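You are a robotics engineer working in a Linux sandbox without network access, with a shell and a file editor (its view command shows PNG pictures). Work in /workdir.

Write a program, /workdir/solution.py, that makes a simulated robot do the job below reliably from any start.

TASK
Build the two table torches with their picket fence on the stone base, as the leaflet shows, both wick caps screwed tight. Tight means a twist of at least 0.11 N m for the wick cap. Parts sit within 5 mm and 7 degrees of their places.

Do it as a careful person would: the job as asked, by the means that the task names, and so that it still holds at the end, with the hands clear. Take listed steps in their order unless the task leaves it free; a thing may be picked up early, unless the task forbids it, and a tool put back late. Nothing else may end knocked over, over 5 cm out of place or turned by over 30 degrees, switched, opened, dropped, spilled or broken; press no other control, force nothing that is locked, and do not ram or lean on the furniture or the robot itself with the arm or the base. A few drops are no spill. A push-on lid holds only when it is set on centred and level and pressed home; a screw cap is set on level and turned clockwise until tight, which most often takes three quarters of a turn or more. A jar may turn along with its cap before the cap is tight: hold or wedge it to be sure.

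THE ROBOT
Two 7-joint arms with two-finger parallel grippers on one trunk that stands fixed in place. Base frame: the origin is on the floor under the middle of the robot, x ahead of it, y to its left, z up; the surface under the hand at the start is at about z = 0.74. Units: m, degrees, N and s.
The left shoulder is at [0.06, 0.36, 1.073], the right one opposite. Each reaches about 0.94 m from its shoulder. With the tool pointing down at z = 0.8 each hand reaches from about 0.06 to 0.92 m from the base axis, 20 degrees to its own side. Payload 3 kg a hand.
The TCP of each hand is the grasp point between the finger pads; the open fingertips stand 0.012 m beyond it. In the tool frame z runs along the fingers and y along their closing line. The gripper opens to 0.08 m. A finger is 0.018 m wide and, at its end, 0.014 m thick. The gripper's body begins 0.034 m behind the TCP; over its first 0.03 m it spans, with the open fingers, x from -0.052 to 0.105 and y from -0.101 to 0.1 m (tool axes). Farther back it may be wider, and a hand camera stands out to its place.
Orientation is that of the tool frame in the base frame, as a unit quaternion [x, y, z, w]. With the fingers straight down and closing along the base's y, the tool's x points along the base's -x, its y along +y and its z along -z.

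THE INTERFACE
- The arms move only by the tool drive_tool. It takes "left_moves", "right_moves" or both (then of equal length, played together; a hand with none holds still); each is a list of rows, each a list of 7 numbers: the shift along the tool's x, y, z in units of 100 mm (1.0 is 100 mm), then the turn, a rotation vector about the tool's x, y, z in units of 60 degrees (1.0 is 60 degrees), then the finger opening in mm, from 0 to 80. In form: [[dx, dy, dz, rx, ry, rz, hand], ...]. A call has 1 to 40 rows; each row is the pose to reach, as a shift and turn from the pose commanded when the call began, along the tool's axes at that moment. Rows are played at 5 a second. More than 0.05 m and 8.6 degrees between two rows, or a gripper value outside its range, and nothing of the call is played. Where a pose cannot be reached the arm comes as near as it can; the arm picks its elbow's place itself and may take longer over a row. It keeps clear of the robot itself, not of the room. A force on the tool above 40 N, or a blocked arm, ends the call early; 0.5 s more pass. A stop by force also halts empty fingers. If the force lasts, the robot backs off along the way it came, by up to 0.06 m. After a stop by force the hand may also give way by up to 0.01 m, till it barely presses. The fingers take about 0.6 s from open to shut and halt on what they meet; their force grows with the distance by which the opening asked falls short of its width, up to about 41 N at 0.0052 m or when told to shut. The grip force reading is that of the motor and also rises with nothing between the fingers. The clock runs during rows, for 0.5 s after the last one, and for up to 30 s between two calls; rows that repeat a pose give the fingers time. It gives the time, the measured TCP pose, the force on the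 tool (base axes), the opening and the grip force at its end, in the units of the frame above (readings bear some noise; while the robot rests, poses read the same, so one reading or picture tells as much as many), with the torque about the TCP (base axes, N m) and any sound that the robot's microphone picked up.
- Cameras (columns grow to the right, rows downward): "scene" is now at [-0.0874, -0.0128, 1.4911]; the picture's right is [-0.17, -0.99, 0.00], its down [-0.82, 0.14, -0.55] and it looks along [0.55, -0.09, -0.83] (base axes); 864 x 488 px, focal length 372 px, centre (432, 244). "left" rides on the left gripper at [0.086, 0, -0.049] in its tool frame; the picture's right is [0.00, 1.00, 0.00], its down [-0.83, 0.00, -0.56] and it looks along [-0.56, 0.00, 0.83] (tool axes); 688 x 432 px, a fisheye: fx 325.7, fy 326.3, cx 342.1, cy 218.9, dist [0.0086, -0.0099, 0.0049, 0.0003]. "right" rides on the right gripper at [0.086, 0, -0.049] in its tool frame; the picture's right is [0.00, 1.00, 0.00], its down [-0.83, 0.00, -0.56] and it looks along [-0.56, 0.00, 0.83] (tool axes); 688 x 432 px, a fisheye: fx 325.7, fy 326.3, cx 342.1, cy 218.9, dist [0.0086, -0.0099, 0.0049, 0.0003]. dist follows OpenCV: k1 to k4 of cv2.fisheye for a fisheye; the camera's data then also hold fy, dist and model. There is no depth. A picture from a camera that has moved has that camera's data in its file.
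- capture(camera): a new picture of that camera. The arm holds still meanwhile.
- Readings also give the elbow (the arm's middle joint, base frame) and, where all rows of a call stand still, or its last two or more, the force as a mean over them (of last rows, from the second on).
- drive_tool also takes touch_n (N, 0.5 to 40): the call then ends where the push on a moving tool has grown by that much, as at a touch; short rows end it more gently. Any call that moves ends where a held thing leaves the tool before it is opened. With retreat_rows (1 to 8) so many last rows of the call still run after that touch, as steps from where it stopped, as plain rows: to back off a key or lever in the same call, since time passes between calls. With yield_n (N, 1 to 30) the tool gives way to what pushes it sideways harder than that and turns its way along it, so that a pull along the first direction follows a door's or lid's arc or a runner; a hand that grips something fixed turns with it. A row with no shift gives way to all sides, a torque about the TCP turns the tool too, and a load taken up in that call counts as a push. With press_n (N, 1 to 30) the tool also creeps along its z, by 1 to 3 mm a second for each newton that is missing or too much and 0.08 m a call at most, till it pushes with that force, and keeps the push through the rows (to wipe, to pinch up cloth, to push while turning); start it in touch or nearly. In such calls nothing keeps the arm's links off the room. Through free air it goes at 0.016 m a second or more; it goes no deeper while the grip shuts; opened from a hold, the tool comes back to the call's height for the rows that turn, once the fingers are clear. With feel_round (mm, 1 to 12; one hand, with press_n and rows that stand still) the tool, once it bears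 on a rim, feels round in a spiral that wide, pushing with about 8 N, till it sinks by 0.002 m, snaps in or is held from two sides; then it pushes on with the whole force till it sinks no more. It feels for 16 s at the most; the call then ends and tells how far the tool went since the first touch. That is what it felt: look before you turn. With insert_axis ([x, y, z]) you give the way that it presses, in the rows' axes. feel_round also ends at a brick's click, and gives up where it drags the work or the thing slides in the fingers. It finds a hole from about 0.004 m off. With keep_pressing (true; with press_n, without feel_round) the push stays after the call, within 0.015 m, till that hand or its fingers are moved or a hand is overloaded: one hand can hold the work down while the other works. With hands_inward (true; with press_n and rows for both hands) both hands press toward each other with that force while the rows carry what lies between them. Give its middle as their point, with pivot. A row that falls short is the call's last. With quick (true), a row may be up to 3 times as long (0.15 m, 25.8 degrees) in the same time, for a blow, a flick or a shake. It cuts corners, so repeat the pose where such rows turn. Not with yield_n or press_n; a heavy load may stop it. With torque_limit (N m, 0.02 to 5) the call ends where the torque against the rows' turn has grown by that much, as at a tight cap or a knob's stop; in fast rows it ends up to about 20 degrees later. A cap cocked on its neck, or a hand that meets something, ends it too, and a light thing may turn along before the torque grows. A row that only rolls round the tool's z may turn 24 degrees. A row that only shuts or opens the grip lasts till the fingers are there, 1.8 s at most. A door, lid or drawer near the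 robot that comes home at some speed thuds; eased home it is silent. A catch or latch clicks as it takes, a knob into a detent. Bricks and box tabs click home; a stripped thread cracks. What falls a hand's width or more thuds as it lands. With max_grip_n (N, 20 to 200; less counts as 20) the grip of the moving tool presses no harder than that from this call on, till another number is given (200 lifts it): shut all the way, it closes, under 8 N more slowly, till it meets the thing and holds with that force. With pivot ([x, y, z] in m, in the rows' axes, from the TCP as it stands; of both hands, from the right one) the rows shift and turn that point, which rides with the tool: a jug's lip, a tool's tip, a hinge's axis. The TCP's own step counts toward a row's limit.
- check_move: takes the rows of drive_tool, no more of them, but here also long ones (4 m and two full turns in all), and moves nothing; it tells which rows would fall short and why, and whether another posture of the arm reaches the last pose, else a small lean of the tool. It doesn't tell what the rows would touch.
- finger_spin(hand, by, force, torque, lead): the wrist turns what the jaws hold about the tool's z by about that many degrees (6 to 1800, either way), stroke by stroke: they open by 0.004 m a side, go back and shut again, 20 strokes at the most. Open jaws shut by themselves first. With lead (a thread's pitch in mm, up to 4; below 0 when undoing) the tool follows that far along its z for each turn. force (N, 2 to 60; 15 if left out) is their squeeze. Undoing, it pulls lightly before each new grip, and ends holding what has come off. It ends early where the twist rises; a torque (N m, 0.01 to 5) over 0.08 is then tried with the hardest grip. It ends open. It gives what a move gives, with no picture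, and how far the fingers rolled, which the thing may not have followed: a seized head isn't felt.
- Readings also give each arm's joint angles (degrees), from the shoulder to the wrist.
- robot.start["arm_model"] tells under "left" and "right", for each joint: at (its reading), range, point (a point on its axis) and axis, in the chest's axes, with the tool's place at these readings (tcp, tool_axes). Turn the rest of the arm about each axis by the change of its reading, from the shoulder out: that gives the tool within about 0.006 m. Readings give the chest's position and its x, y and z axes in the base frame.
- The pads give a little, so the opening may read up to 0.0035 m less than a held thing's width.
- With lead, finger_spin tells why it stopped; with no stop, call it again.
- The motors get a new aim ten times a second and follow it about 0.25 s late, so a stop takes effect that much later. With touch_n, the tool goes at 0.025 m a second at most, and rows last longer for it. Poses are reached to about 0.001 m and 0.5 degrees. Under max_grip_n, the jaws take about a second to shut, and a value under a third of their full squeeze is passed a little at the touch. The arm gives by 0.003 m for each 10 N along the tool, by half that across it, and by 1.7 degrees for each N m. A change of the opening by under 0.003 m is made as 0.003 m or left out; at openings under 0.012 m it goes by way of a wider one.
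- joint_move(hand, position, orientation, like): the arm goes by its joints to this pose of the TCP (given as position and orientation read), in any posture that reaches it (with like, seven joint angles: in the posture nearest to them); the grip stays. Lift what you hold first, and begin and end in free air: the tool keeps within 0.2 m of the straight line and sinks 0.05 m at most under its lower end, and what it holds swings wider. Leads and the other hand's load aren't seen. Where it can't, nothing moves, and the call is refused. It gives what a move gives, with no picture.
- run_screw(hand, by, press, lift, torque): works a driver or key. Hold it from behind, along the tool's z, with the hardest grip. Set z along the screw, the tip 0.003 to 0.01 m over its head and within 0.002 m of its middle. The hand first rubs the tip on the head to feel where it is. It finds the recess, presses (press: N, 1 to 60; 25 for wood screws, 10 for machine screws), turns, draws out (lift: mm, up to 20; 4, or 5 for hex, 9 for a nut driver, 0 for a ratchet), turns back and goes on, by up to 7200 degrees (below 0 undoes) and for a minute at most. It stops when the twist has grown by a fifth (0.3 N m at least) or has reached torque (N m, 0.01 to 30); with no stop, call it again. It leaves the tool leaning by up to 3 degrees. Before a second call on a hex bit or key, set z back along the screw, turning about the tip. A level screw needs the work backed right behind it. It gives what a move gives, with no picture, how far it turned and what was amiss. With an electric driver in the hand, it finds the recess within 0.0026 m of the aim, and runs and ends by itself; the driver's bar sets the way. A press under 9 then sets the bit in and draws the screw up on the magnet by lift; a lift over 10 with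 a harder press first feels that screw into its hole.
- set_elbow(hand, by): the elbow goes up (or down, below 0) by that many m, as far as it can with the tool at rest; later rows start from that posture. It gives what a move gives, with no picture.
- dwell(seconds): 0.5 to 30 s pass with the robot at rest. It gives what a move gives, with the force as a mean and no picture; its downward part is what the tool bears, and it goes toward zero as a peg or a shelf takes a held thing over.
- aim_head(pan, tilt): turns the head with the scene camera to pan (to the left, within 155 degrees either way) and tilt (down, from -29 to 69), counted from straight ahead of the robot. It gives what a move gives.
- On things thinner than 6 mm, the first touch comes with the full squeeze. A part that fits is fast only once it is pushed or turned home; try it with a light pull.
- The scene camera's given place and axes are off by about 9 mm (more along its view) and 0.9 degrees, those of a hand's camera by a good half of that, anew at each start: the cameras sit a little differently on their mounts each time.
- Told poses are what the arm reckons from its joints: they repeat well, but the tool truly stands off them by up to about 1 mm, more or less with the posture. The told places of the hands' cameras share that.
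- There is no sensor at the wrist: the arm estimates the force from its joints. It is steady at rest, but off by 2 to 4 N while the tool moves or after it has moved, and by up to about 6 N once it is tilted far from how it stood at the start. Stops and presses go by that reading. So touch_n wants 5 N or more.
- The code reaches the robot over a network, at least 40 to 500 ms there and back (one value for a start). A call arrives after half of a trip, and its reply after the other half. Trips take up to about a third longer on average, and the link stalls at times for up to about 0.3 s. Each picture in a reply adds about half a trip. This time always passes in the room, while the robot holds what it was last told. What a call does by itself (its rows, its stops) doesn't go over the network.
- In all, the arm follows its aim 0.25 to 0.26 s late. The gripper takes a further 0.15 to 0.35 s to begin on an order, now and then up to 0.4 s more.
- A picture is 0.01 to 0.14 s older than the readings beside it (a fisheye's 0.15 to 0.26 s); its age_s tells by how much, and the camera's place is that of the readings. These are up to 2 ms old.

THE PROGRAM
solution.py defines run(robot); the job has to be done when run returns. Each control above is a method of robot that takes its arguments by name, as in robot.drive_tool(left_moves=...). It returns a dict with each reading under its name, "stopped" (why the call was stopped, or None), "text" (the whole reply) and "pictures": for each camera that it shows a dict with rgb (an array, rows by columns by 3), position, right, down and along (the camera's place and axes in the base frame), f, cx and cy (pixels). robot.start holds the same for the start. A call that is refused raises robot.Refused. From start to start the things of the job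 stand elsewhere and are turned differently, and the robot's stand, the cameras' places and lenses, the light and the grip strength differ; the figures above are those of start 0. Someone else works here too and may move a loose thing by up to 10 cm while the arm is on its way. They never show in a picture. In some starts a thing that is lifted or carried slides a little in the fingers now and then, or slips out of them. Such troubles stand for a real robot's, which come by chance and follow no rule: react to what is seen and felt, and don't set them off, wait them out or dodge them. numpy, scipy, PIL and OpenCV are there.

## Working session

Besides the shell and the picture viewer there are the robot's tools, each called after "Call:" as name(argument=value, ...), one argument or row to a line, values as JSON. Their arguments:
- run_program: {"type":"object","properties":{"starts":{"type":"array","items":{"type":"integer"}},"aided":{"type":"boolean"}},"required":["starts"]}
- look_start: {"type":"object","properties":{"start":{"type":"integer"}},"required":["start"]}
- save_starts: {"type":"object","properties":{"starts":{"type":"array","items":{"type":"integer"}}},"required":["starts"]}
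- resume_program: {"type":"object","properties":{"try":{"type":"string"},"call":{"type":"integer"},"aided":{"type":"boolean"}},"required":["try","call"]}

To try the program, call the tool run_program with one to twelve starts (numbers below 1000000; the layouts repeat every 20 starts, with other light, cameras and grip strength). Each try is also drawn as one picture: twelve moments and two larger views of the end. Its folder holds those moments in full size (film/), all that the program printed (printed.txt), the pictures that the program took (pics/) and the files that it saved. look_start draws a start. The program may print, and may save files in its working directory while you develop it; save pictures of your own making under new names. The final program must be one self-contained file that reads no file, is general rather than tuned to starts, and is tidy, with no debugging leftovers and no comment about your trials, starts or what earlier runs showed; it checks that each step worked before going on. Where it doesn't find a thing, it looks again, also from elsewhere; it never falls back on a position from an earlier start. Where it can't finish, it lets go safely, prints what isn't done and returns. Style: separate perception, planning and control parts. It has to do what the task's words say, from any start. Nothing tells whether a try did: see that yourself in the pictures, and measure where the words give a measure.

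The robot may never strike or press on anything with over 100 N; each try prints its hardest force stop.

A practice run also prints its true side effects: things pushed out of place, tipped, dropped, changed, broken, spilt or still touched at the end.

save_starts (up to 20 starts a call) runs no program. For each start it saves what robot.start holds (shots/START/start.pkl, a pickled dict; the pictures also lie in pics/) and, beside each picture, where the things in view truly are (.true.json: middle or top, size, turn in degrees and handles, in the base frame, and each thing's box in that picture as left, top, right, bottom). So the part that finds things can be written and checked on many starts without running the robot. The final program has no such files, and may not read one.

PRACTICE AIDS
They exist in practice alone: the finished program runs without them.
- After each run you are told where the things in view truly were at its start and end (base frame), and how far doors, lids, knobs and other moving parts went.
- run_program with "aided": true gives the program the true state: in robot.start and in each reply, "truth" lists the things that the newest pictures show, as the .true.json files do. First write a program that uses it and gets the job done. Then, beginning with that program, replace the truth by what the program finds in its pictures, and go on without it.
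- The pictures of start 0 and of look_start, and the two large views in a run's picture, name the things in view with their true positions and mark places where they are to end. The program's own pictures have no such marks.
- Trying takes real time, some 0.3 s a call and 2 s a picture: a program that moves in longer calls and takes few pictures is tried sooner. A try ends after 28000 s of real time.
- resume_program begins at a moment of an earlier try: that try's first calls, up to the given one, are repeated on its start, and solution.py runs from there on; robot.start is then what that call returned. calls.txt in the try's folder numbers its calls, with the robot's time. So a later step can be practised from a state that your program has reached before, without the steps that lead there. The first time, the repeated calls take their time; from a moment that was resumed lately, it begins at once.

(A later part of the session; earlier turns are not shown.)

```bash
cd /workdir; cat src/50_world.py src/60_body.py
```

```text
# The share of a thing's outline that lies on edges in the pictures.
FAINT_SUPPORT, LEAST_SUPPORT, FAIR_SUPPORT, SURE_SUPPORT = 0.38, 0.55, 0.62, 0.72
# What a part's standing as it was laid out counts for, beside that share.
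LIKELY = 0.04
STONE_YAWS = np.arange(-40, 41, 10)
# The large things on the table that are no part of the job, with the yaws that are tried for them.
BYSTANDERS = {LEAFLET: np.arange(-25, 26, 5), BALL: np.arange(-90, 90, 15)}
# How far a thing is likely to be, and how far it may be, from where it is thought to be:
# shifts along and turns about x, y and z.
KNOWN_STONE = ((0.003, 0.003, 0, 0, 0, 1),)
SPOTTED_STONE = ((0.006, 0.006, 0, 0, 0, 4),)
SPOTTED_LARGE = ((0.01, 0.01, 0, 0, 0, 3), (0.025, 0.025, 0, 0, 0, 5))
STANDING = ((0.004, 0.004, 0, 0, 0, 3), (0.012, 0.012, 0, 0, 0, 8))
LAID_OUT = ((0.004, 0.004, 0.0007, 0, 0, 3), (0.012, 0.012, 0.0007, 0, 0, 8))
ASKEW = ((0.007, 0.007, 0.0007, 0, 0, 10), (0.006, 0.006, 0.006, 8, 8, 5))
BUILT = ((0.0015, 0.0015, 0.0005, 1, 1, 0.5), (0.006, 0.006, 0.001, 3, 3, 1))
PLACED = ((0.0015, 0.0015, 0.002, 1.5, 1.5, 0.5), (0.007, 0.007, 0.001, 2, 2, 1), (0.003, 0.003, 0.005, 8, 8, 2))
HELD = ((0.0015, 0.0012, 0.0006, 1, 2, 0.5), (0.003, 0.0012, 0.006, 1, 6, 0.5))
# The leans that are tried for a part that has come to rest against something.
PROPPED = (30, 45, 60, 75, 105, 120, 135)
MOUNT_GUESSES = list(product((-0.007, 0, 0.007), (-0.007, 0, 0.007), (-0.01, 0, 0.01)))
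MOUNT_SHIFT, MOUNT_TURN = (0.003, 0.003, 0.004, 0, 0, 0), (0.0003, 0.0003, 0.0003, 0.4, 0.4, 0.4)


def spread_out(things, crowd):
    """The things in their order, but only so many at one place."""
    kept = []
    for thing in things:
        if sum(length((thing.middle - other.middle)[:2]) < 0.05 for other in kept) < crowd:
            kept.append(thing)
    return kept


class World:
    """Where things are, as far as the pictures have shown."""

    def __init__(self):
        self.stone, self.middle = None, None
        self.built, self.loose, self.bystanders = {}, [], {}
        self.room, self.sides, self.table = None, None, None

    def others(self, *left_out):
        return [thing for thing in (self.stone, *self.built.values(), *self.loose) if thing not in left_out]

    def seat(self, kind, y):
        return self.stone.frame @ placed((0, y, kind.seat))

    def bearers(self, kind, y):
        """The parts on which a part of this kind goes."""
        return [thing for (other, at), thing in self.built.items()
                if other is GOES_ON.get(kind) and (at == y or not kind.round)]

    def mouth(self, kind, y):
        """The frame at which a part begins to go onto its seat."""
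        tops = np.array([apply(thing.frame, thing.shape.height * UP) for thing in self.bearers(kind, y)])
        if len(tops) == 0:
            return self.stone.frame @ placed((0, y, kind.entry))
        across = (tops[0] - tops[-1]) * np.sign(tops[0, 1] - tops[-1, 1])
        return placed([*tops.mean(axis=0)[:2], TABLE + kind.entry], np.degrees(np.arctan2(-across[0], across[1])))

    def sits(self, thing, y):
        """Whether a part is upright and all the way down on its seat."""
        kind = thing.kind
        beside = length(thing.place[:2] - self.mouth(kind, y)[:2, 3])
        above = thing.place[2] - TABLE - kind.seat
        return beside < 0.012 and above < 0.004 and lean_of(thing.frame) < 7

    def due(self, thing):
        """The vacant seat for a loose part that is nearest to it, as y along the stone."""
        vacant = [y for y in PARTS[thing.kind].values() if (thing.kind, y) not in self.built]
        return min(vacant, key=lambda y: length(self.seat(thing.kind, y)[:3, 3] - thing.place))

    def rate(self, thing, views, slacks):
        """Corrects a thing's frame if the views show it near there; tells how much of its outline they show."""
        hiders = [(other.shape, other.frame) for other in self.others(thing)
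                  if length(other.place[:2] - thing.place[:2]) < 0.25]
        if thing.kind is CANE and not thing.fallen:
            hiders.append((SOCKET_SHAPE, thing.frame))
        turns = thing.fallen or not thing.kind.round
        fit = locate(thing.shape, thing.frame, views, np.multiply(slacks, [1] * 5 + [turns]), hiders)
        if fit.support >= LEAST_SUPPORT:
            self.shift(thing, fit.frame)
        return fit.support

    def measure(self, thing, views, slacks):
        """Corrects a thing's frame by the views; tells whether they show it there."""
        return self.rate(thing, views, slacks) >= LEAST_SUPPORT

    def shift(self, thing, frame):
        if thing is self.stone:
            for part in self.built.values():
                part.frame = frame @ np.linalg.inv(thing.frame) @ part.frame
        thing.frame = frame

    def spot_stone(self, views):
        """Takes the stone to be at the likeliest place; tells whether anything there is like it."""
        middle, reach = ((0.62, 0), (0.35, 0.35)) if self.middle is None else (self.middle, (0.26, 0.35))
        score, frame = Volume(views, middle, reach, 0.06).matches(STONE.shape, STONE_YAWS, count=1)[0]
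        if score < 0.5:
            return False
        self.stone = self.stone or Thing(STONE, frame)
        self.shift(self.stone, frame)
        return True

    def find_stone(self, views):
        return (self.measure(self.stone, views, KNOWN_STONE)
                or self.spot_stone(views) and self.measure(self.stone, views, SPOTTED_STONE))

    def calibrate(self, views):
        """How a hand's camera sits on its mount: the fingers show its shift, and the stone its turn."""
        def fit_fingers(shown, mount):
            for view in shown:
                view.correct(mount)
            return fit_outline(shown[0].hiders[0][0], np.eye(4), shown, (0,) * 6, in_hand=True, mount_slack=MOUNT_SHIFT)

        trials = [(fit_fingers(views[1:3], np.r_[shift, 0, 0, 0]).support, views[1].mount) for shift in MOUNT_GUESSES]
        mount = max(trials, key=lambda trial: trial[0])[1]
        for _ in range(3):
            near = fit_fingers(views, mount)
            far = fit_outline(STONE.shape, self.stone.frame, views, (0.005, 0.005, 0.001, 0.05, 0.05, 2),
                              mount_slack=MOUNT_TURN)
            self.shift(self.stone, placed([*far.frame[:2, 3], TABLE], yaw_of(far.frame)))
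            mount = views[0].mount
        if min(near.support, far.support) < LEAST_SUPPORT:
            raise Trouble("the stone and the fingers are not seen clearly")
        return mount

    def missing(self, kind):
        return len(PARTS[kind]) - sum(thing.kind is kind for thing in self.others())

    def is_new(self, thing):
        """Whether a part of its kind is missing, and no known thing is in its place."""
        return self.missing(thing.kind) and all(
            other.shape.distance(apply(np.linalg.inv(other.frame), [thing.middle]))[0] > 0.006 for other in self.others())

    def on_stone(self, thing):
        return self.apart(thing.middle[None], [self.stone])[0] < 0.01

    def guesses(self, volume, kind, leans, feet, count):
        """The likeliest places for a part that rests at one of these leans and heights."""
        found = []
        for lean, foot in product(leans, feet):
            rest = Thing(kind, tipped(lean)).set_on((0, 0)).frame
            rest[2, 3] -= TABLE
            yaws = [0] if kind.round and not lean else np.arange(-180, 180, 7.5)
            found += [(score, Thing(kind, frame @ rest))
                      for score, frame in volume.matches(kind.shape.moved(rest), yaws, foot, count=8)]
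        things = [thing for _, thing in sorted(found, key=lambda match: -match[0]) if self.is_new(thing)]
        return spread_out(things, crowd=5)[:count]

    def tumbles(self, thing):
        """Such a part at this one's place, in all the ways that it may lie."""
        for lean, turn in product(thing.kind.lies, range(0, 360, 30)):
            frame = Thing(thing.kind, tipped(lean)).set_on(thing.middle, turn).frame
            yield Thing(thing.kind, placed(STONE_TOP * self.on_stone(thing) * UP) @ frame)

    def adopt(self, supports, least):
        """Takes the best of the rated guesses for the missing parts."""
        for thing in sorted(supports, key=supports.get, reverse=True):
            if supports[thing] >= least and self.is_new(thing):
                thing.frame[2, 3] -= min(thing.lowest, 0)
                self.loose.append(thing)

    def find_parts(self, views):
        """Looks for the missing parts: first as they are laid out, then as they may have come down."""
        volume, supports = Volume(views, self.middle + (0.04, 0), (0.3, 0.62), 0.2), {}
        for kind in filter(self.missing, PARTS):
            for thing in filter(self.is_new, self.guesses(volume, kind, [0], [kind.stands], 8)):
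                supports[thing] = self.rate(thing, views, LAID_OUT) + LIKELY
                self.adopt(supports, SURE_SUPPORT)
        for kind in filter(self.missing, PARTS):
            for thing in self.guesses(volume, kind, [0, *kind.lies], [0, STONE_TOP], 24):
                supports[thing] = self.rate(thing, views, ASKEW)
        self.adopt(supports, SURE_SUPPORT)
        hints = [thing for thing in supports if supports[thing] >= FAINT_SUPPORT and self.is_new(thing)]
        for thing in spread_out(sorted(hints, key=supports.get, reverse=True), crowd=1)[:3]:
            supports |= {other: self.rate(other, views, ASKEW) for other in self.tumbles(thing)}
        self.adopt(supports, FAIR_SUPPORT)
        for kind in filter(self.missing, PARTS):
            for thing in self.guesses(volume, kind, PROPPED if kind.round else (), [0], 16):
                supports[thing] = self.rate(thing, views, ASKEW)
        self.adopt(supports, FAIR_SUPPORT)

    def find_seated(self, views, kind, y):
        """Looks whether a missing part has come down on this seat."""
        for height in np.arange(0, kind.entry - kind.seat + 0.005, 0.008):
            thing = Thing(kind, placed(height * UP) @ self.seat(kind, y))
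            if self.missing(kind) and self.rate(thing, views, PLACED) >= FAIR_SUPPORT:
                self.loose.append(thing)
                return

    def find_bystanders(self, volume, views):
        for kind, yaws in BYSTANDERS.items():
            things = [Thing(kind, frame) for _, frame in volume.matches(kind.shape, yaws)]
            supports = {thing: self.rate(thing, views, SPOTTED_LARGE) for thing in things}
            if max(supports.values()) >= LEAST_SUPPORT:
                self.bystanders[kind] = max(supports, key=supports.get)

    def map_room(self, views, scenes):
        """Notes the table and everything over it that is not part of the job.

        A known shape stands in for the rough hull that the views give, but for what lies low beside it.
        """
        volume = Volume(views, self.middle + (0.04, 0), (0.3, 0.68), 0.28)
        clutter = volume.clutter()
        clutter = clutter[self.apart(clutter, self.others()) > 0.012]
        self.find_bystanders(volume, views)
        for thing in self.bystanders.values():
            clutter = clutter[(self.apart(clutter, [thing]) > 0.06) | (clutter[:, 2] < TABLE + 0.036)]
        points = np.r_[clutter, parasol_points(scenes)]
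        self.room = np.concatenate([np.c_[points, np.full(len(points), 0.003)],
                                    *(thing.balls()[::3] + (0, 0, 0, 0.005) for thing in self.bystanders.values())])
        self.table = volume.ground[binary_erosion(volume.table(), iterations=16)]
        across = volume.ground[volume.table()][:, 1]
        self.sides = (across.min(), across.max())

    @staticmethod
    def apart(points, things):
        """How far the points are from the things, as seen from above."""
        return KDTree(np.concatenate([thing.balls()[:, :2] for thing in things])).query(points[:, :2])[0]


# ======================================================================== planning

DOWN = np.diag([-1.0, 1.0, -1.0])
STEP, TURN = 0.047, 8.2
JOINT_MARGIN, JOINT_STEP = 8, 4
ELBOW_RADIUS = 0.12


@dataclass(frozen=True, eq=False)
class Stance:
    """A pose of the tool. The camera looks toward yaw, and pitch tips the fingers that way."""
    place: np.ndarray
    yaw: float = 0.0
    pitch: float = 0.0

    @cached_property
    def frame(self):
        frame = placed(self.place, self.yaw)
        frame[:3, :3] = frame[:3, :3] @ Rotation.from_euler("y", -self.pitch, degrees=True).as_matrix() @ DOWN
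        return frame

    @staticmethod
    def of(frame, near):
        """The stance of a tool's frame, with its yaw counted to lie near the given one."""
        yaw = near + wrapped(np.degrees(np.arctan2(-frame[0, 1], frame[1, 1])) - near)
        ahead, _, up = placed((0, 0, 0), -yaw)[:3, :3] @ frame[:3, 2]
        return Stance(frame[:3, 3].copy(), yaw, np.degrees(np.arctan2(ahead, -up)))

    @property
    def steep(self):
        return abs(self.pitch) > 30

    def at(self, height):
        return replace(self, place=np.r_[self.place[:2], height])

    def raised(self, rise):
        return self.at(self.place[2] + rise)

    def hover(self):
        """Where the hand looks at a thing before it comes round it in this stance."""
        back = replace(self, place=self.place - 0.06 * (abs(self.pitch) > 20) * self.frame[:3, 2])
        return back.at(max(self.place[2] + 0.085, TABLE + 0.12))

    def way_out(self, height):
        """The stances through which a thing that is taken in this one is lifted to a height."""
        free = self.raised(0.02 if self.steep else 0.04)
        backward = [free, self.hover().at(free.place[2] + 0.005)] if abs(self.pitch) > 20 else []
        return [*backward, self.hover().at(height)]


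def glide(start, end, step=STEP, turn=TURN):
    """Frames on the straight way from one frame to another, without the first."""
    shift = end[:3, 3] - start[:3, 3]
    twist = Rotation.from_matrix(start[:3, :3].T @ end[:3, :3]).as_rotvec()
    count = int(np.ceil(max(length(shift) / step, np.degrees(length(twist)) / turn, 1e-6)))
    shares = np.arange(1, count + 1)[:, None] / count
    frames = np.tile(start, (count, 1, 1))
    frames[:, :3, 3] += shares * shift
    frames[:, :3, :3] = start[:3, :3] @ Rotation.from_rotvec(shares * twist).as_matrix()
    return list(frames)


def route(stances, start=None, step=STEP):
    """Frames on the way through the stances, turning the way their yaws count."""
    frames = [stances[0].frame if start is None else start]
    for a, b in zip(stances, stances[1:]):
        legs = max(1, int(np.ceil(abs(b.yaw - a.yaw) / 90)))
        for share in np.arange(1, legs + 1) / legs:
            mix = [x + share * (y - x) for x, y in ((a.place, b.place), (a.yaw, b.yaw), (a.pitch, b.pitch))]
            frames += glide(frames[-1], Stance(*mix).frame, step)
    return frames[1:]


@cache
def hand_boxes(opening=None):
    """The hand as boxes in the tool's frame, each a frame and half sizes; with an opening, the fingers too."""
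    spans = [((-0.033, 0.033), (-0.102, 0.102), (-0.130, -0.034)),
             ((-0.052, 0.000), (-0.018, 0.018), (-0.105, -0.034)),
             ((-0.046, 0.046), (-0.085, 0.085), (-0.160, -0.100)),
             ((0.000, 0.110), (-0.023, 0.023), (-0.115, -0.063))]
    for side in (-1, 1) if opening else ():
        inner = side * (opening / 2 + 0.002)
        spans += [((-0.009, 0.009), (inner, inner + side * 0.016), (-0.012, 0.0135)),
                  ((-0.011, 0.011), (inner, inner + side * 0.028), (-0.036, -0.012))]
    camera = nudge(np.array([0.0925, 0, -0.0585, 0, np.radians(-34), 0]))
    return [(placed(np.mean(span, axis=1)), np.ptp(span, axis=1) / 2) for span in spans] + [
        (camera, np.array([0.022, 0.022, 0.012]))]


class Kinematics:
    """One arm's joints, and how they follow the tool: by the least change at each step."""

    def __init__(self, start, hand):
        model = start["arm_model"][hand]
        chest, origin = np.array(start["chest axes"]).T, np.array(start["chest position"])
        self.rest, self.range = np.array(model["at"]), np.array(model["range"])
        self.points = np.array(model["point"]) @ chest.T + origin
        self.axes = np.array(model["axis"]) @ chest.T
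        self.axes /= length(self.axes)[:, None]
        self.crosses = np.cross(np.eye(3), self.axes[:, None])
        self.tool = placed(chest @ model["tcp"] + origin)
        self.tool[:3, :3] = Rotation.from_matrix(chest @ np.array(model["tool_axes"]).T).as_matrix()

    def forward(self, joints):
        """The tool's frame, and a point and the axis of each joint."""
        angles = np.radians(joints - self.rest)[:, None, None]
        turns = np.eye(3) + np.sin(angles) * self.crosses + (1 - np.cos(angles)) * self.crosses @ self.crosses
        links = np.tile(np.eye(4), (7, 1, 1))
        links[:, :3, :3] = turns
        links[:, :3, 3] = self.points - np.einsum("nij,nj->ni", turns, self.points)
        for i in range(1, 7):
            links[i] = links[i - 1] @ links[i]
        points = np.einsum("nij,nj->ni", links[:, :3, :3], self.points) + links[:, :3, 3]
        return links[6] @ self.tool, points, np.einsum("nij,nj->ni", links[:, :3, :3], self.axes)

    def track(self, joints, frames):
        """The joints at each of the frames, as far as the arm gets without a lurch."""
        low, high = self.range.T
        for frame in frames:
            free = np.ones((7, 1))
            for _ in range(9):
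                tool, points, axes = self.forward(joints)
                turn = frame[:3, :3] @ tool[:3, :3].T
                miss = np.r_[frame[:3, 3] - tool[:3, 3], (turn - turn.T)[[2, 0, 1], [1, 2, 0]] / 2]
                if length(miss) < 0.002:
                    break
                rates = free * np.c_[np.cross(axes, tool[:3, 3] - points), axes]
                change = np.degrees(rates @ np.linalg.solve(rates.T @ rates + 1e-5 * np.eye(6), miss))
                joints = joints + change / max(1, np.abs(change[:6]).max() / JOINT_STEP)
                if not low[6] <= joints[6] <= high[6]:
                    joints[6], free[6] = np.clip(joints[6], low[6], high[6]), 0
            if length(miss) >= 0.002 or self.room(joints)[:6].min() < JOINT_MARGIN or joints[3] < 45:
                return
            yield joints

    def follow(self, joints, frames):
        """The joints at each of the frames, or None where the arm would not get through them."""
        postures = list(self.track(joints, frames))
        return postures if len(postures) == len(frames) else None

    def room(self, joints):
        return np.minimum(joints - self.range[:, 0], self.range[:, 1] - joints)

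    def steps_within(self, joints, frames, sides):
        """Through how many of the frames the elbow keeps off the walls at these sides."""
        for count, posture in enumerate(self.track(joints, frames)):
            if not sides[0] + ELBOW_RADIUS < self.forward(posture)[1][3, 1] < sides[1] - ELBOW_RADIUS:
                return count
        return len(frames)

    def reaches(self, frame):
        """A quick test that the pose is not too far from the shoulder."""
        along = frame[:3, 2]
        flange = frame[:3, 3] - 0.207 * along - self.points[0]
        return np.hypot(flange @ along, length(np.cross(flange, along)) - 0.088) < 0.71

    def body(self, joints):
        """The tool's frame, and the arm from the elbow to the flange as balls (x, y, z, radius)."""
        tool, points, axes = self.forward(joints)
        elbow, wrist = points[3], points[4]
        balls = [np.r_[elbow + share * (wrist - elbow), radius]
                 for share, radius in ((0.3, 0.08), (0.55, 0.085), (0.8, 0.08), (1, 0.06))]
        for side in (-1, 1):
            balls += [np.r_[elbow + side * 0.06 * axes[3], 0.06], np.r_[wrist + side * 0.08 * axes[5], 0.05]]
        balls += [np.r_[apply(tool, (0, 0, -back)), 0.048] for back in (0.17, 0.21, 0.25)]
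        return tool, np.array(balls)


class Obstacles:
    """What the robot keeps clear of: balls (x, y, z, radius), the table and the walls at its sides."""

    def __init__(self, balls, sides):
        self.balls, self.sides = balls[np.argsort(-balls[:, 2] - balls[:, 3])], sides
        self.tops = self.balls[:, 2] + self.balls[:, 3]

    def from_hand(self, frame, boxes):
        near = self.balls[length(self.balls[:, :3] - frame[:3, 3]) - self.balls[:, 3] < 0.21]
        gaps = [0.1]
        for box, half in boxes:
            box = frame @ box
            extent = np.abs(box[:3, :3]) @ half
            gaps += [box[1, 3] - extent[1] - self.sides[0], self.sides[1] - box[1, 3] - extent[1],
                     (box[2, 3] - extent[2] - TABLE) * (2 if half.max() > 0.02 else 5)]
            if len(near):
                outside = np.abs((near[:, :3] - box[:3, 3]) @ box[:3, :3]) - half
                gaps.append((length(np.maximum(outside, 0)) - near[:, 3]).min())
        return min(gaps)

    def from_arm(self, balls):
        lowest = (balls[:, 2] - balls[:, 3]).min()
        high = self.balls[:np.count_nonzero(self.tops > lowest - 0.03)]
        return min((balls[:, 1] - balls[:, 3] - self.sides[0]).min(), (self.sides[1] - balls[:, 1] - balls[:, 3]).min(),
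                   (cdist(balls[:, :3], high[:, :3]) - balls[:, 3:] - high[:, 3]).min(initial=lowest - TABLE))
```

```bash
cd /workdir; cat src/30_view.py src/35_fit.py src/40_search.py; cat dev/trace.py; cat dev/x_hook.py dev/x_real.py
```

```text
# ======================================================================== perception


# Bounds on log(R/G), log(G/B) and log(G), each counted from the table's own colour.
COLOURS = {
    "table": ((-0.15, 0.17), (-0.045, 0.11), (-1.6, 0.7)),
    "sand": ((0.22, 0.38), (-0.02, 0.17), (-0.85, 1.0)),
    "white": ((0.07, 0.28), (-0.24, -0.02), (-0.65, 1.2)),
    "bamboo": ((0.27, 0.50), (0.18, 0.60), (-1.0, 0.6)),
    "wicker": ((0.25, 0.53), (-0.08, 0.42), (-3.5, -0.35)),
    "black": ((0.05, 0.30), (-0.28, -0.04), (-2.5, -0.7)),
    "copper": ((0.36, 0.85), (0.05, 0.70), (-1.3, 0.7)),
    "orange": ((0.90, 2.00), (-0.05, 0.70), (-1.8, 0.4)),
    "pink": ((1.00, 3.50), (-2.50, -0.50), (-3.5, 0.4)),
}
BIT = {name: np.uint16(1 << i) for i, name in enumerate(COLOURS)}
FINGER_ROW = 305
HAND_CAMERA = (0.086, 0, -0.049)


class View:
    """One picture, with the place and lens of its camera. A hand's camera is placed by the tool's frame."""

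    def __init__(self, picture, tool=None, hiders=()):
        self.rgb = np.ascontiguousarray(picture["rgb"], np.uint8)
        self.told = np.eye(4)
        self.told[:3, :3] = np.array([picture["right"], picture["down"], picture["along"]]).T
        self.told[:3, 3] = picture["position"] if tool is None else apply(tool, HAND_CAMERA)
        self.focal = np.array([picture["f"], picture.get("fy", picture["f"])])
        self.centre = np.array([picture["cx"], picture["cy"]])
        self.fisheye = picture.get("dist")
        self.tool, self.hiders = tool, list(hiders)
        self.correct(np.zeros(6))

    @cached_property
    def smooth(self):
        return cv2.GaussianBlur(self.rgb.astype(np.float32), (0, 0), 0.6)

    @cached_property
    def colours(self):
        """For each pixel, the bits of the colours that it may have."""
        red, green, blue = cv2.split(np.log(cv2.GaussianBlur(self.rgb.astype(np.float32), (0, 0), 1) + 6))
        tones = cv2.merge([red - green, green - blue, green])
        table = (tones[..., 0] < -0.12) & (tones[..., 1] > 0.06)
        if table.any():
            tones -= np.median(tones[table], axis=0)
        bits = sum((cv2.inRange(tones, *np.transpose(bounds)) > 0) * BIT[name] for name, bounds in COLOURS.items())
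        bits[self.rgb[..., 0] > 248] = BIT["sand"] | BIT["white"] | BIT["copper"] | BIT["bamboo"]
        return bits

    def colours_at(self, points):
        """The colour bits at the points, and which of the points are in clear view."""
        pixels = self.project(points)
        shown = self.shows(pixels)
        columns, rows = np.moveaxis(np.rint(pixels * shown[..., None]).astype(int), -1, 0)
        bits = self.colours[rows, columns] * shown
        if self.tool is not None:
            bits[rows >= FINGER_ROW] &= BIT["table"]
            shown &= (rows < FINGER_ROW) | (bits > 0)
        return bits, shown

    def correct(self, mount):
        """Takes the camera to sit on its mount by this shift and turn (rad) otherwise than told."""
        self.mount, self.frame = mount, self.told @ nudge(mount)
        self.eye = self.frame[:3, 3]

    def project(self, points):
        """Pixels of points in the base frame; far outside the picture for points behind it."""
        seen = (points - self.eye.astype(points.dtype)) @ self.frame[:3, :3].astype(points.dtype)
        across, depth = seen[..., :2], seen[..., 2]
        if self.fisheye is None:
            scale = 1 / np.maximum(depth, 1e-4)
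        else:
            radius = np.hypot(across[..., 0], across[..., 1]) + 1e-9
            angle = np.arctan2(radius, depth)
            scale = angle * np.polyval([*self.fisheye[::-1], 1], np.minimum(angle**2, 2)) / radius
        return (across * scale[..., None] * self.focal + self.centre).astype(points.dtype)

    def shows(self, pixels, border=2):
        size = np.array(self.rgb.shape[1::-1])
        inside = ((pixels >= border) & (pixels < size - 1 - border)).all(axis=-1)
        if self.fisheye is not None:
            inside &= length((pixels - self.centre) / self.focal) < 1.05
        return inside

    def edge_strength(self, pixels, normals, reach):
        """How sharply the colour changes at each half pixel along the normals."""
        steps = np.arange(-2 * reach - 2, 2 * reach + 3) / 2
        spots = pixels[:, None] + steps[:, None] * normals[:, None]
        along = normals[:, None, ::-1] * [1, -1]
        colour = sum(sample(self.smooth, spots + k * along) for k in (-1, 0, 1)) / 3
        change = length(colour[:, 4:] - colour[:, :-4])
        level = length(colour[:, 4:] + colour[:, :-4]) / 2
        return change / np.sqrt(level + 30) * self.shows(spots[:, 2:-2])


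def sample(image, pixels):
    return cv2.remap(image, pixels.astype(np.float32), None, cv2.INTER_LINEAR)


@dataclass
class Fit:
    frame: np.ndarray
    support: float


def edge_rows(shape, frame, view, hiders, axes):
    """The shape's outline in a view: pixels, normals, and how far they move along the normals
    as the thing is nudged in the frame of the axes (6 columns) or the camera in its own (6 more)."""
    points, directions = shape.outline(apply(np.linalg.inv(frame), view.eye))
    world = apply(frame, points)
    pixels = view.project(world)
    tangents = view.project(apply(frame, points + 1e-4 * directions)) - pixels
    broadside = length(tangents) * length(world - view.eye) / (1e-4 * view.focal[0])
    keep = view.shows(pixels) & (np.diff(np.floor(np.cumsum(broadside)), prepend=0) > 0)
    for other, place in [*hiders, *(hider for hider in view.hiders if hider[0] is not shape)]:
        back = np.linalg.inv(place)
        keep &= ~other.hides(apply(back, view.eye), apply(back, world), skin=-0.001)
    world, pixels, tangents = world[keep], pixels[keep], tangents[keep]
    normals = tangents[:, ::-1] * [1, -1] / length(tangents)[:, None]
    slope = np.stack([((view.project(world + 1e-5 * axis) - pixels) * normals).sum(axis=1) / 1e-5
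                      for axis in np.eye(3)], axis=1)
    columns = [np.c_[slope @ f[:3, :3], np.cross(world - f[:3, 3], slope) @ f[:3, :3]]
               for f in (axes, view.frame)]
    return pixels, normals, np.c_[columns[0], -columns[1]]


def worth(rows):
    """Weights that sum to 1, and favour the outline's points that tell what few others tell."""
    leverage = (rows * np.linalg.solve(rows.T @ rows + np.eye(rows.shape[1]), rows.T).T).sum(axis=1)
    return leverage / leverage.sum()


def vote(strength, slopes, slack):
    """Of many trial nudges, the one that lays the outline on the most edges."""
    reach = strength.shape[1] // 2
    score = cv2.GaussianBlur(np.minimum(strength, 2.5), (0, 1), 2.0)
    rows, weights = np.arange(len(score)), worth(slopes * slack)
    random = np.random.default_rng(0)
    best = np.zeros(len(slack))
    for spread in (1.0, 0.4, 0.15):
        trials = best + random.normal(size=(500, len(slack))) * slack * spread
        trials[0] = best
        moves = np.clip(np.rint(2 * trials @ slopes.T).astype(int), -reach, reach) + reach
        unlikely = 0.01 * ((trials / np.maximum(slack, 1e-9)) ** 2).sum(axis=1)
        best = trials[(score[rows, moves] @ weights - unlikely).argmax()]
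    return best


def nearest_edges(strength, spread):
    """For each row the offset in pixels of the strong edge near its middle, and its strength."""
    offsets = (np.arange(strength.shape[1]) - strength.shape[1] // 2) / 2
    left, middle, right = strength[:, :-2], strength[:, 1:-1], strength[:, 2:]
    peaks = np.where((middle >= left) & (middle > right), middle, 0)
    rows = np.arange(len(peaks))
    i = (peaks * np.exp(-0.5 * (offsets[1:-1] / spread) ** 2)).argmax(axis=1)
    left, middle, right = left[rows, i], middle[rows, i], right[rows, i]
    between = (right - left) / np.maximum(2 * (2 * middle - left - right), 1e-6)
    return offsets[1:-1][i] + np.clip(between, -0.5, 0.5) / 2, peaks[rows, i]


def fit_outline(shape, frame, views, slack, hiders=(), in_hand=False, mount_slack=(0,) * 6):
    """Moves the shape from a guessed frame until its outline lies on the edges in the views.

    slack tells how far off the guess may be: shifts along and turns about level axes at its foot.
    With in_hand the frame and the slack count from the tool. With mount_slack the views' camera
    is fitted too, and left corrected.
    """
    def moved(by):
        return axes @ nudge(by) @ np.linalg.inv(axes) @ frame

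    axes = np.eye(4) if in_hand else placed(frame[:3, 3], yaw_of(frame))
    slack = np.r_[slack, mount_slack] * np.tile([1, 1, 1, *[np.pi / 180] * 3], 2)
    change, support, mount = np.zeros(12), 0.0, views[0].mount
    for spread in (None, 2.5, 1.5, 1.0, 1.0):
        now = moved(change[:6])
        rows = []
        for view in views:
            if any(mount_slack):
                view.correct(mount + change[6:])
            base = view.tool if in_hand else np.eye(4)
            rows.append(edge_rows(shape, base @ now, view, hiders, base @ axes @ nudge(change[:6])))
        slopes = np.concatenate([row[2] for row in rows])
        if len(slopes) < 20:
            return Fit(frame, 0.0)
        reach = 6 if spread else int(np.clip(3 * length(slopes * slack).max(), 6, 60))
        strength = np.concatenate([view.edge_strength(*row[:2], reach)
                                   for view, row in zip(views, rows) if len(row[0])])
        if spread is None:
            change = vote(strength, slopes, slack)
            continue
        offsets, peaks = nearest_edges(strength, 1.5 * spread)
        step, scaled = np.zeros(12), slopes * slack
        for _ in range(5):
            misses = offsets - slopes @ step
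            weights = np.minimum(peaks, 1.5) / (1 + (1.5 * misses / spread) ** 2) ** 2 / 6
            pull = scaled.T @ (weights * offsets) - change / np.maximum(slack, 1e-9)
            step = slack * np.linalg.solve(scaled.T * weights @ scaled + np.eye(12), pull)
        change = change + step
        support = worth(scaled) @ ((np.abs(misses) < 0.9 + 0.0003 * length(slopes[:, :3])) & (peaks > 0.5))
    return Fit(moved(change[:6]), support)


def locate(shape, frame, views, slacks, hiders=(), in_hand=False):
    """The fit within the first slack, or within a further one if that is distinctly better."""
    best = None
    for slack in slacks:
        fit = fit_outline(shape, frame, views, slack, hiders, in_hand)
        if best is None or fit.support > best.support + 0.08:
            best = fit
        if best.support > 0.9:
            break
    return best


CELL = 0.005
LEVEL = 0.01
LOW_LEVELS = 4
PARASOL_RIM = TABLE + 0.28


class Volume:
    """What colours the views show for each cell of a box of space over the table."""

    def __init__(self, views, middle, reach, height):
        xs, ys = (np.arange(c - r, c + r, CELL, dtype=np.float32) for c, r in zip(middle, reach))
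        self.ground = np.stack(np.meshgrid(xs, ys, indexing="ij"), axis=-1)
        self.heights = np.arange(LEVEL / 2, height, LEVEL)
        self.bits = np.zeros((len(views), len(self.heights), len(xs), len(ys)), np.uint16)
        self.seen = np.zeros(self.bits.shape[1:], np.uint8)
        for k, height in enumerate(self.heights):
            points = np.dstack([self.ground, np.full(self.seen[k].shape, TABLE + height, np.float32)])
            for i, view in enumerate(views):
                self.bits[i, k], shown = view.colours_at(points)
                self.seen[k] += shown

    def count(self, colour):
        return (self.bits & BIT[colour] > 0).sum(axis=0, dtype=np.uint8)

    def share(self, colour):
        return self.count(colour) / np.maximum(self.seen, 1).astype(np.float32)

    def table(self):
        """Which cells lie over the table."""
        green = cv2.morphologyEx(np.uint8(self.share("table")[0] > 0.5), cv2.MORPH_OPEN, np.ones((5, 5), np.uint8))
        mask = np.zeros_like(green)
        if green.any():
            cv2.fillConvexPoly(mask, cv2.convexHull(cv2.findNonZero(green)), 1)
        return mask > 0

    def matches(self, shape, yaws, foot=0.0, count=4):
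        """The frames at which the shape is most filled with its colour and has the table around it."""
        contrast = self.share(shape.colour) - self.share("table")
        radius = length(shape.corners[:, :2]).max()
        half = int(radius / CELL) + 4
        steps = np.arange(-half, half + 1) * CELL
        levels = np.flatnonzero(self.heights < foot + shape.height + 0.015)
        z, x, y = np.meshgrid(self.heights[levels] - foot, steps, steps, indexing="ij")
        distance = shape.distance(np.c_[x.ravel(), y.ravel(), z.ravel()]).reshape(x.shape)
        inside = np.clip(0.5 - distance / CELL, 0, 1)
        around = (distance > 0.005) & (distance < 0.016)
        weights = inside / inside.sum() - 0.8 * around / around.sum()
        scores = np.zeros((len(yaws), *self.ground.shape[:2]), np.float32)
        for score, yaw in zip(scores, yaws):
            turn = cv2.getRotationMatrix2D((half, half), float(yaw), 1)
            for k in levels:
                score += cv2.filter2D(contrast[k], -1, cv2.warpAffine(weights[k], turn, weights[k].shape))
        scores[:, ~binary_erosion(self.table(), iterations=3)] = -1
        found = []
        for _ in range(count):
            i, *cell = np.unravel_index(scores.argmax(), scores.shape)
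            place = self.ground[tuple(cell)]
            found.append((float(scores.max()), placed([*place, TABLE + foot], yaws[i])))
            alike = np.abs(wrapped(np.asarray(yaws) - yaws[i])) < 45
            scores[alike[:, None, None] & (length(self.ground - place) < 0.035)] = -1
        return found

    def clutter(self):
        """Points on whatever stands on the table: where no view sees through to the table's top.

        Thin columns are left out: they are gaps between things into which no view reached.
        """
        solid = np.logical_and.accumulate(self.count("table") == 0, axis=0)
        solid &= np.logical_or.accumulate(binary_erosion(self.table(), iterations=3)) & (self.seen[0] >= 2)
        solid = solid[:, ::2, ::2]
        solid[LOW_LEVELS:] = binary_opening(solid[LOW_LEVELS:], np.ones((1, 5, 5)))
        k, i, j = np.nonzero(solid & ~binary_erosion(solid, border_value=1))
        return np.c_[self.ground[2 * i, 2 * j], TABLE + self.heights[k]]


def parasol_points(views):
    """Points on the rim of the parasol that reaches over the table, and on its canopy."""
    xs, ys = np.meshgrid(np.arange(0.3, 1.4, CELL), np.arange(-0.7, 0.9, CELL))
    plane = np.dstack([xs, ys, np.full(xs.shape, PARASOL_RIM)])
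    orange = sum(view.colours_at(plane)[0] & BIT["orange"] > 0 for view in views)
    inner = cv2.morphologyEx(np.uint8(orange > 0), cv2.MORPH_OPEN, np.ones((9, 9), np.uint8)) > 0
    if not inner.any():
        return np.zeros((0, 3))
    corners = plane[inner][ConvexHull(plane[inner][:, :2]).vertices]
    rim, directions = trace(corners, 0.012)
    return np.concatenate([rim + rise * (np.cross(UP, directions) + UP) for rise in (0, 0.02, 0.04, 0.06)])


# ---- development trace
import time as _time, traceback as _tb, json as _json
np.set_printoptions(precision=1, suppress=True, linewidth=200)
_LOG = open('log.txt', 'w'); _S = dict(clock=0, truth=[], n=0)
def log(*a): _print('[%d %.0f]' % (_S['n'], _S['clock']), *a, file=_LOG, flush=True)
_print = print
def print(*a): log('PRINT', *a); _print(*a)
class _Spy:
    def __init__(s, r): s.r = r; s.start = r.start; s.Refused = r.Refused
    def __getattr__(s, name):
        def f(**k):
            _S['n'] += 1
            try: r = getattr(s.r, name)(**k)
            except s.r.Refused as e: log('REFUSED', name, e); raise
            _S['clock'] = r.get('clock', _S['clock'])
            if r.get('truth'): _S['truth'] = r['truth']['things'] if isinstance(r['truth'], dict) else r['truth']
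            if name == 'capture': log('  capture', k['camera'])
            return r
        return f
_call = Arm.call
def _c(s, control, **k):
    out = _call(s, control, **k); r = s.reading; h = s.hand; st = s.stance
    extra = [l.split('; the comm')[0] for l in r['text'].split('\n') if not l.startswith(('left_', 'right_', 'left j', 'right j', 'chest', 'head', 'clock', 'pictures', 'hardest', 'stops so', 'truth'))]
    log('  %s %s%s p=%s yaw %.1f pit %.1f w=%.1f F=%s j=%s' % (h[0], control[:5], ' T' * ('touch_n' in k), st.place * 1000, st.yaw, st.pitch, s.width * 1000, r[h + '_wrist_force'] + ([r[q + '_wrist_torque'][2] for q in SIDES] if abs(st.place[2] - SCREW_Z) < .003 else []), s.joints.round().astype(int).tolist()), *extra)
    return out
Arm.call = _c
def _err(shape, frame):
    name = [k.name for k in (STONE, *PARTS) if k.shape is shape]; name = (name + ['fingers'])[0]
    c = apply(frame, (-0.002 * (name == 'fence'), 0, shape.height / 2))
    T = [t for t in _S['truth'] if t['name'].split()[-1] == name]
    if not T: return ''
    t = min(T, key=lambda t: length(np.array(t['centre']) - c))
    return 'ERR %s tilt %s' % ((c - t['centre']) * 1000, t.get('tilt'))
_fit = fit_outline
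def fit_outline(shape, frame, views, slack, hiders=(), in_hand=False, **k):
    f = _fit(shape, frame, views, slack, hiders, in_hand, **k)
    name = ([q.name for q in (STONE, *PARTS) if q.shape is shape] + ['fingers'])[0]; f.mount = views[0].mount if k else np.zeros(6)
    W = views[-1].tool @ f.frame if in_hand else f.frame
    d = f.frame @ np.linalg.inv(frame) if in_hand else np.linalg.inv(frame) @ f.frame
    log('    fit', name, 'HELD' * in_hand, 'n%d sup %.2f at' % (len(views), f.support), W[:3, 3] * 1000, 'lean %.1f yaw %.1f' % (lean_of(W), yaw_of(W)), 'by', d[:3, 3] * 1000, Rotation.from_matrix(d[:3, :3]).as_rotvec(degrees=True), _err(shape, W), *([f.mount[:3] * 1000, np.degrees(f.mount[3:]).round(2).tolist()] if k else []))
    _FITS.append(dict(n=_S['n'], name=name, frame=W.tolist(), held=bool(in_hand), views=len(views), support=float(f.support), mount=f.mount.tolist()))
    return f
_FITS = []
def _wrap(cls, name, tell):
    g = getattr(cls, name)
    def f(s, *a, **k):
        t = _time.process_time(); out = g(s, *a, **k); log('#', name, tell(s, out, *a), 'cpu %.1f' % (_time.process_time() - t)); return out
    setattr(cls, name, f)
def _tell(p, w): g = p and p.grasp; return p and '%s %s at %s l%.0f y%d p%d sk%d o%.0f -> %s l%.0f y%d p%d z%.3f cost %.2f via %d%d' % (g.hand[0], g.thing.kind.name, ((g.thing.middle - w.stone.place)[:2] * 100).round(), lean_of(g.thing.frame), g.stance.yaw, g.stance.pitch, g.skew, g.opening * 1000, ((p.goal.middle - w.stone.place)[:2] * 100).round(), lean_of(p.goal.frame), p.release.yaw, p.release.pitch, p.release.place[2], p.cost, len(g.approach.stances) > 1, len(p.carry) > 1)
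_wrap(Planner, 'ready', lambda s, p, th, *a: (th.kind.name, _tell(p, s.world)))
_wrap(Job, 'way_to_seat', lambda s, p, *a: _tell(p, s.world))
_wrap(Planner, 'lowest_carry', lambda s, p, *a: '%.3f' % p[0].place[2])
_wrap(Planner, 'way_home', lambda s, p, *a: (len(p[0]), len(p[1])))
_wrap(Planner, 'screwing', lambda s, p, *a: p and (p.holder, p.ready.yaw))
_wrap(World, 'find_parts', lambda s, o, *a: ['%s%s %.0f,%.0f' % (t.kind.name, ' lean %.0f hd %.0f z %.0f' % (lean_of(t.frame), t.heading, t.lowest * 1000) if t.fallen or t.lowest > .01 else '', *((t.middle - s.stone.place)[:2] * 100)) for t in s.loose])
_wrap(World, 'map_room', lambda s, o, *a: (len(s.room), [k.name for k in s.bystanders], (np.array(s.sides) - s.middle[1]) * 1000, np.save('room%d.npy' % _S['n'], s.room.astype(np.float32))))
_wrap(Job, 'insert', lambda s, o, *a: (s.load.thing.kind.name, 'foot-seat %.1f' % (1000 * (s.load.foot - s.load.thing.kind.seat))))
_run = run
def run(robot):
    try: _run(_Spy(robot))
    except Exception: log(_tb.format_exc()); raise
    finally: _json.dump(_FITS, open('fits.json', 'w')); log('END cpu %.0f' % _time.process_time())
# opens the fingers at a chosen row while a part is carried
_D = dict(rows=None)
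_drive = Arm.drive; _init = Job.__init__
def _in(s, r): _init(s, r); _D['job'] = s
Job.__init__ = _in
def _dr(s, frames, **o):
    if _D['rows'] is None or not _D['job'].load or 'max_grip_n' in o: return _drive(s, frames, **o)
    if _D['rows'] >= len(frames): _D['rows'] -= len(frames); return _drive(s, frames, **o)
    k = _D['rows']; _D['rows'] = None
    if k > 30: _drive(s, frames[:k - 10], **o); frames = frames[k - 10:]; k = 10
    frames = (list(frames) + [frames[-1]] * 3)[:k + 3]; frames[:1] = glide(s.frame, frames[0]); rows = [s.row(f) for f in frames]
    s.opening = s.width + .012
    for r in rows[-4:]: r[6] = min(80, 1000 * s.opening)
    s.call('drive_tool', **{s.hand + '_moves': rows}); log('DROP at', s.frame[:3, 3] * 1000)
    return 'the held thing left the tool'
Arm.drive = _dr
# the real job with drops at random rows
_P = dict(cane=.2, fence=.2, basket=.25, canister=.3, cap=1.0); _done = set(); _pick = Job.pick; _lg = Job.let_go
def _pk(s, plan):
    if 'rng' not in _D: _D['rng'] = np.random.default_rng(int(s.world.stone.place[0] * 1e8))
    th, rng = plan.grasp.thing, _D['rng']; _D['rows'] = None
    if s.seat and s.seat[0] is th.kind and plan.goal.lowest > .005 and s.seat not in _done:
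        _done.add(s.seat)
        if rng.random() < _P[th.kind.name]:
            n = int((th.kind.entry + .04) / .015 + length(th.place - plan.goal.place) / .03) + 8
            _D['rows'] = int(rng.integers(3, n)); log('# will drop', th.kind.name, _D['rows'], n)
    return _pick(s, plan)
Job.pick = _pk
def _l(s): _D['rows'] = None; return _lg(s)
Job.let_go = _l
```

```bash
cd /workdir/dev; cat fake.py; cat t_shove.py; cat t_514.py; cat sub.py; cat lg.sh; ls ../runs | tail -20
```

```text
# fake.py pdrop layouts... : the whole job on a kinematic stand-in with perfect sight (smoke test)
import sys; P=float(sys.argv[1]); sys.argv[1]=str(int(P*100))
from t_reach import *
import lib; lib.ATTEMPTS=4
class Fake:
    class Refused(Exception): pass
    def __init__(s,i,path=None):
        s.start=start(i); s.w,_=synth(i); r=real_room(i) if path is None else np.load(path).astype(float); s.room=s.w.room if r is None else r; s.things=[s.w.stone]+s.w.loose
        s.K={h:Kinematics(s.start,h) for h in SIDES}; s.q={h:np.array(s.start[h+'_joint angles'],float) for h in SIDES}; s.width=dict(left=.08,right=.08); s.held={}; s.n=0; s.spins=0; s.fuse=None; s.worst=1
    def tool(s,h): return s.K[h].forward(s.q[h])[0]
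    def read(s,stopped=None,text=''):
        s.n+=1; r=dict(stopped=stopped,text=text)
        for h in SIDES: F=s.tool(h); r.update({h+'_position':F[:3,3],h+'_orientation':Rotation.from_matrix(F[:3,:3]).as_quat().tolist(),h+'_joint angles':s.q[h].tolist(),h+'_width':s.width[h]})
        return r
    def capture(s,camera): return dict(pictures={camera:s.start['pictures'][camera]})
    def aim_head(s,**k): pass
    def set_elbow(s,**k): print('   set_elbow'); return s.read()
    def joint_move(s,hand,position,orientation,like):
        if 'withdraw' in [f.name for f in __import__('traceback').extract_stack()[-4:-3]]: print('   swing home')
        s.q[hand]=np.array(like); return s.read()
    def finger_spin(s,hand,**k): s.spins+=1; s.width[hand]=.04; return s.read(text='twist at the wrist rose'*(s.spins%3==0))
    def settle(s,th):
        if th.lowest>.002 and not any(length(th.place-s.w.seat(th.kind,y)[:3,3])<.006 for y in PARTS[th.kind].values()) and not (th.kind is CANE and th.lowest<.008):
            if not 60<lean_of(th.frame)<170: th.frame=th.upright().frame
    def drop(s,h):
        th,_=s.held.pop(h); k=th.kind; lean=0 if not k.lies or rng.random()<.4 else rng.choice(k.lies); c=s.w.stone.place; O=[o for o in s.things if o is not th]
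        for n in range(999):
            t=Thing(k,tipped(lean)).set_on(th.middle[:2]+rng.normal(size=2)*(.03+n*.0005),rng.uniform(-180,180) if k.round else yaw_of(th.frame)); t.frame[2,3]+=STONE_TOP*s.w.on_stone(t); B=t.balls()
            if (not s.w.on_stone(t) or np.abs((t.middle-c)[:2]/[.05,.115]).max()<1) and min(o.shape.distance(apply(np.linalg.inv(o.frame),B[:,:3]+[0,0,.001])).min() for o in O)>0 and cdist(B[:,:2],s.room[s.room[:,2]<.8,:2]).min()>.003 and t.middle[0]>c[0]-.18: break
        th.frame=t.frame; print('   DROP',k.name,'l%d'%lean,(th.middle-c)*100)
    def drive_tool(s,left_moves=None,right_moves=None,touch_n=None,max_grip_n=None):
        h='left' if left_moves else 'right'; rows=np.array(left_moves or right_moves); F0=last=s.tool(h); assert len(rows)<=40 and (rows[:,6]>=0).all() and (rows[:,6]<=80).all()
        for r in rows:
            F=F0@nudge(np.r_[r[:3]/10,r[3:6]*np.pi/3]); d=np.linalg.inv(last)@F; last=F
            assert length(d[:3,3])<.05 and Rotation.from_matrix(d[:3,:3]).magnitude()<np.radians(8.6)
            q=s.K[h].follow(s.q[h],[F])
            if q is None: print('   IK FAIL',h,(F[:3,3]-s.w.stone.place)*100,s.q[h]); continue
            s.q[h]=q[0]; T=s.tool(h); o=r[6]/1000
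            if s.job.planner and s.job.world.room is not None:
                ob=Obstacles(np.concatenate([np.c_[s.room[:,:3],s.room[:,3]]]+[t.balls() for t in s.things if t is not s.held.get(h,[0])[0] and length(t.middle-T[:3,3])<.35]),s.w.sides)
                g=min(ob.from_hand(T,hand_boxes()),ob.from_arm(s.K[h].body(q[0])[1]))
                if g<=0.0005 and s.worst>0.0005: print('   HIT',h,'%.0f'%(g*1000),(T[:3,3]-s.w.stone.place)*100,'pitch %.0f'%Stance.of(T,0).pitch,[f.name for f in __import__('traceback').extract_stack()[-7:-2]])
                s.worst=g
            if h in s.held:
                th,g=s.held[h]; th.frame=T@g
                if o>s.width[h]: del s.held[h]; s.settle(th)
            if h not in s.held:
                near=[t for t in s.things[1:] if length(t.grips()-T[:3,3]).min()<.012 and o<t.kind.width]
                s.width[h]=near[0].kind.width if near else o
                if near and s.job.screwing and near[0].kind is CAP and T[2,3]>GAUGE_Z-.003: s.width[h]=o
                elif near and not s.job.screwing: s.held[h]=near[0],near[0].gripped(T); s.fuse=rng.integers(8,35) if rng.random()<P else None
            elif s.fuse is not None:
                s.fuse-=1
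                if s.fuse<0: s.fuse=None; s.drop(h); s.width[h]=o; return s.read('the held thing left the tool')
        return s.read()
def rate(w,th,views,slacks):
    t=min((t for t in R.things if t.kind is th.kind),key=lambda t:length(t.middle-th.middle))
    if length(t.middle-th.middle)>.02 or t in [h[0] for h in R.held.values()]: return 0
    w.shift(th,t.frame.copy()); return .9
def spot(w,v): w.stone=w.stone or Thing(STONE,R.w.stone.frame.copy()); return True
def parts(w,v): w.loose=[Thing(t.kind,t.frame.copy()) for t in R.things[1:] if all(b.kind is not t.kind or length(b.middle-t.middle)>.02 for b in w.built.values())]
def room(w,*a): w.room,w.table,w.sides=R.room,R.w.table,R.w.sides
def held(l,v): l.grip=R.held[l.arm.hand][1]; return True
World.rate,World.spot_stone,World.find_parts,World.map_room,World.calibrate,Load.measure=rate,spot,parts,room,lambda *a:np.zeros(6),held
_t=Job.tighten
def tighten(j,y):
    j.screwing=True
    try: _t(j,y)
    finally: j.screwing=False
Job.tighten=tighten; Job.screwing=False

_p=Job.pick; TELE=float(os.environ.get('TELE',0))
def pick(j,plan):
    th=min((t for t in R.things if t.kind is plan.grasp.thing.kind),key=lambda t:length(t.middle-plan.grasp.thing.middle)); c=R.w.stone.place
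    if plan.goal.lowest<.005: print('   ready',th.kind.name,(th.middle-c)[:2]*100,'l%.0f ->'%lean_of(th.frame),(plan.goal.middle-c)[:2]*100,'l%.0f cost %.1f'%(lean_of(plan.goal.frame),plan.cost))
    elif plan.cost>5: print('   dear',th.kind.name,(th.middle-c)[:2]*100,'cost %.1f'%plan.cost)
    if th.kind is not CANE and th.lowest<.002 and rng.random()<TELE:
        for n in range(200):
            a=rng.uniform(0,7); t=Thing(th.kind,placed([*(rng.uniform(.05,.1)*np.array([np.cos(a),np.sin(a)])),0])@th.frame); B=t.balls()
            if R.w.apart(B,[o for o in R.things if o is not th]).min()>.02 and cdist(B[:,:2],R.room[R.room[:,2]<.8,:2]).min()>.02 and B[:,0].min()>c[0]-.19 and abs(t.middle[1]-c[1])<.48: th.frame=t.frame; print('   TELE',th.kind.name,(th.middle-c)[:2]*100); break
    return _p(j,plan)
Job.pick=pick
for a in sys.argv[2:]:
    path=None; rng=np.random.default_rng(__import__('zlib').crc32((a+os.environ.get('SEED','')).encode()))
    if 'start' in a: i=int(a.split('start')[1])%20; path=sorted(glob.glob('/workdir/runs/'+a+'/room*.npy'),key=lambda p:int(p.split('room')[1][:-4]))[0]
    else: i=int(a)
    R=Fake(i,path); R.job=Job(R); t0=time.time(); print('layout',a); left=R.job.work(); print('  ->',left[:1] or 'DONE',R.n,'calls %.0fs'%(time.time()-t0),flush=True)
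# t_shove.py part files : pushes on the collected cases without a grasp
import sys; A=sys.argv[1:]; sys.argv=['x','1']
from t_reach import *
KN={k.name:k for k in (STONE,*PARTS)}; mk=lambda L:[Thing(KN[n],f) for n,f in L]
C=[c for f in A[1:] for c in pickle.load(open(f,'rb')) if c[6]!='N' and c[6]!='P'][int(A[0])::2]; N=collections.Counter()
for i,k,F,built,loose,y,tag in C:
    w,pl=synth(i); c=w.stone.place; w.room=real_room(i); th=Thing(KN[k],F); built=[w.stone]+mk(built)[1:]; O=built+mk(loose); t0=time.time()
    if w.on_stone(th): continue
    s='%d %.2f %s h%.0f %s'%(i,c[0],k,th.heading,(th.middle-c)[:2]*100); res='left'
    for n in range(3):
        p=pl.shove(th,O)
        if not p: res='none(%d)'%len(pl.shifts(th,O)); break
        g,sh=p; s+=' | %s y%d p%d %s'%(g.hand[0],g.stance.yaw,g.stance.pitch,sh[:2]*100)
        th=th.set_on(th.middle+sh/1.2,rng.normal()*15)
        if ok(pl,th,built): res='OK'; break
    N[res[:4]]+=1; print(s,res,'%.0fs'%(time.time()-t0),flush=True)
print(N)
from t_after import *
import lib,pickle
run='/workdir/runs/026_start514'
w,V=survey_at(run,145); w.find_parts(V); w.map_room(V,[vload(p) for p in glob.glob(run+'/pics/*scene.png')])
th=[t for t in w.loose if t.kind is BASKET][0]; print(th.middle*1000,lean_of(th.frame),th.heading,th.grips()*1000)
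pickle.dump(dict(room=w.room,table=w.table,sides=w.sides,stone=w.stone.frame,built=[(k.name,y,t.frame) for (k,y),t in w.built.items()],loose=[(t.kind.name,t.frame) for t in w.loose]),open('c514.pkl','wb'))
sheet([draw(v,[(th.shape,th.frame)],scale=2,crop=(500,400)) for v in V[:6]],'/workdir/view/a.png',cols=3)
def sub(p,*pairs):
    p='/workdir/'+p; s=open(p).read()
    for a,b in pairs:
        if isinstance(a,tuple):
            i=s.index(a[0]); j=s.index(a[1],i) if a[1] else len(s); s=s[:i]+b+s[j:]
        else:
            assert s.count(a)==1,(p,a,s.count(a))
            s=s.replace(a,b)
    open(p,'w').write(s)
#!/bin/bash
# lg.sh run [pattern]
grep -E "${2:-PRINT|REFUSED|Traceback|Error|# insert|END|leant}" /workdir/runs/$1/log.txt | sed 's/stopped in row \([0-9]*\) ([a-z]* hand):/stop\1/; s/the force on the tool changed by as much as was asked/touch/; s/  */ /g' | cut -c1-${3:-170}
025_start405
025_start406
025_start408
025_start409
025_start411
025_start414
025_start416
025_start417
026_start500
026_start502
026_start505
026_start506
026_start508
026_start510
026_start511
026_start514
026_start516
026_start517
026_start518
026_start519
```

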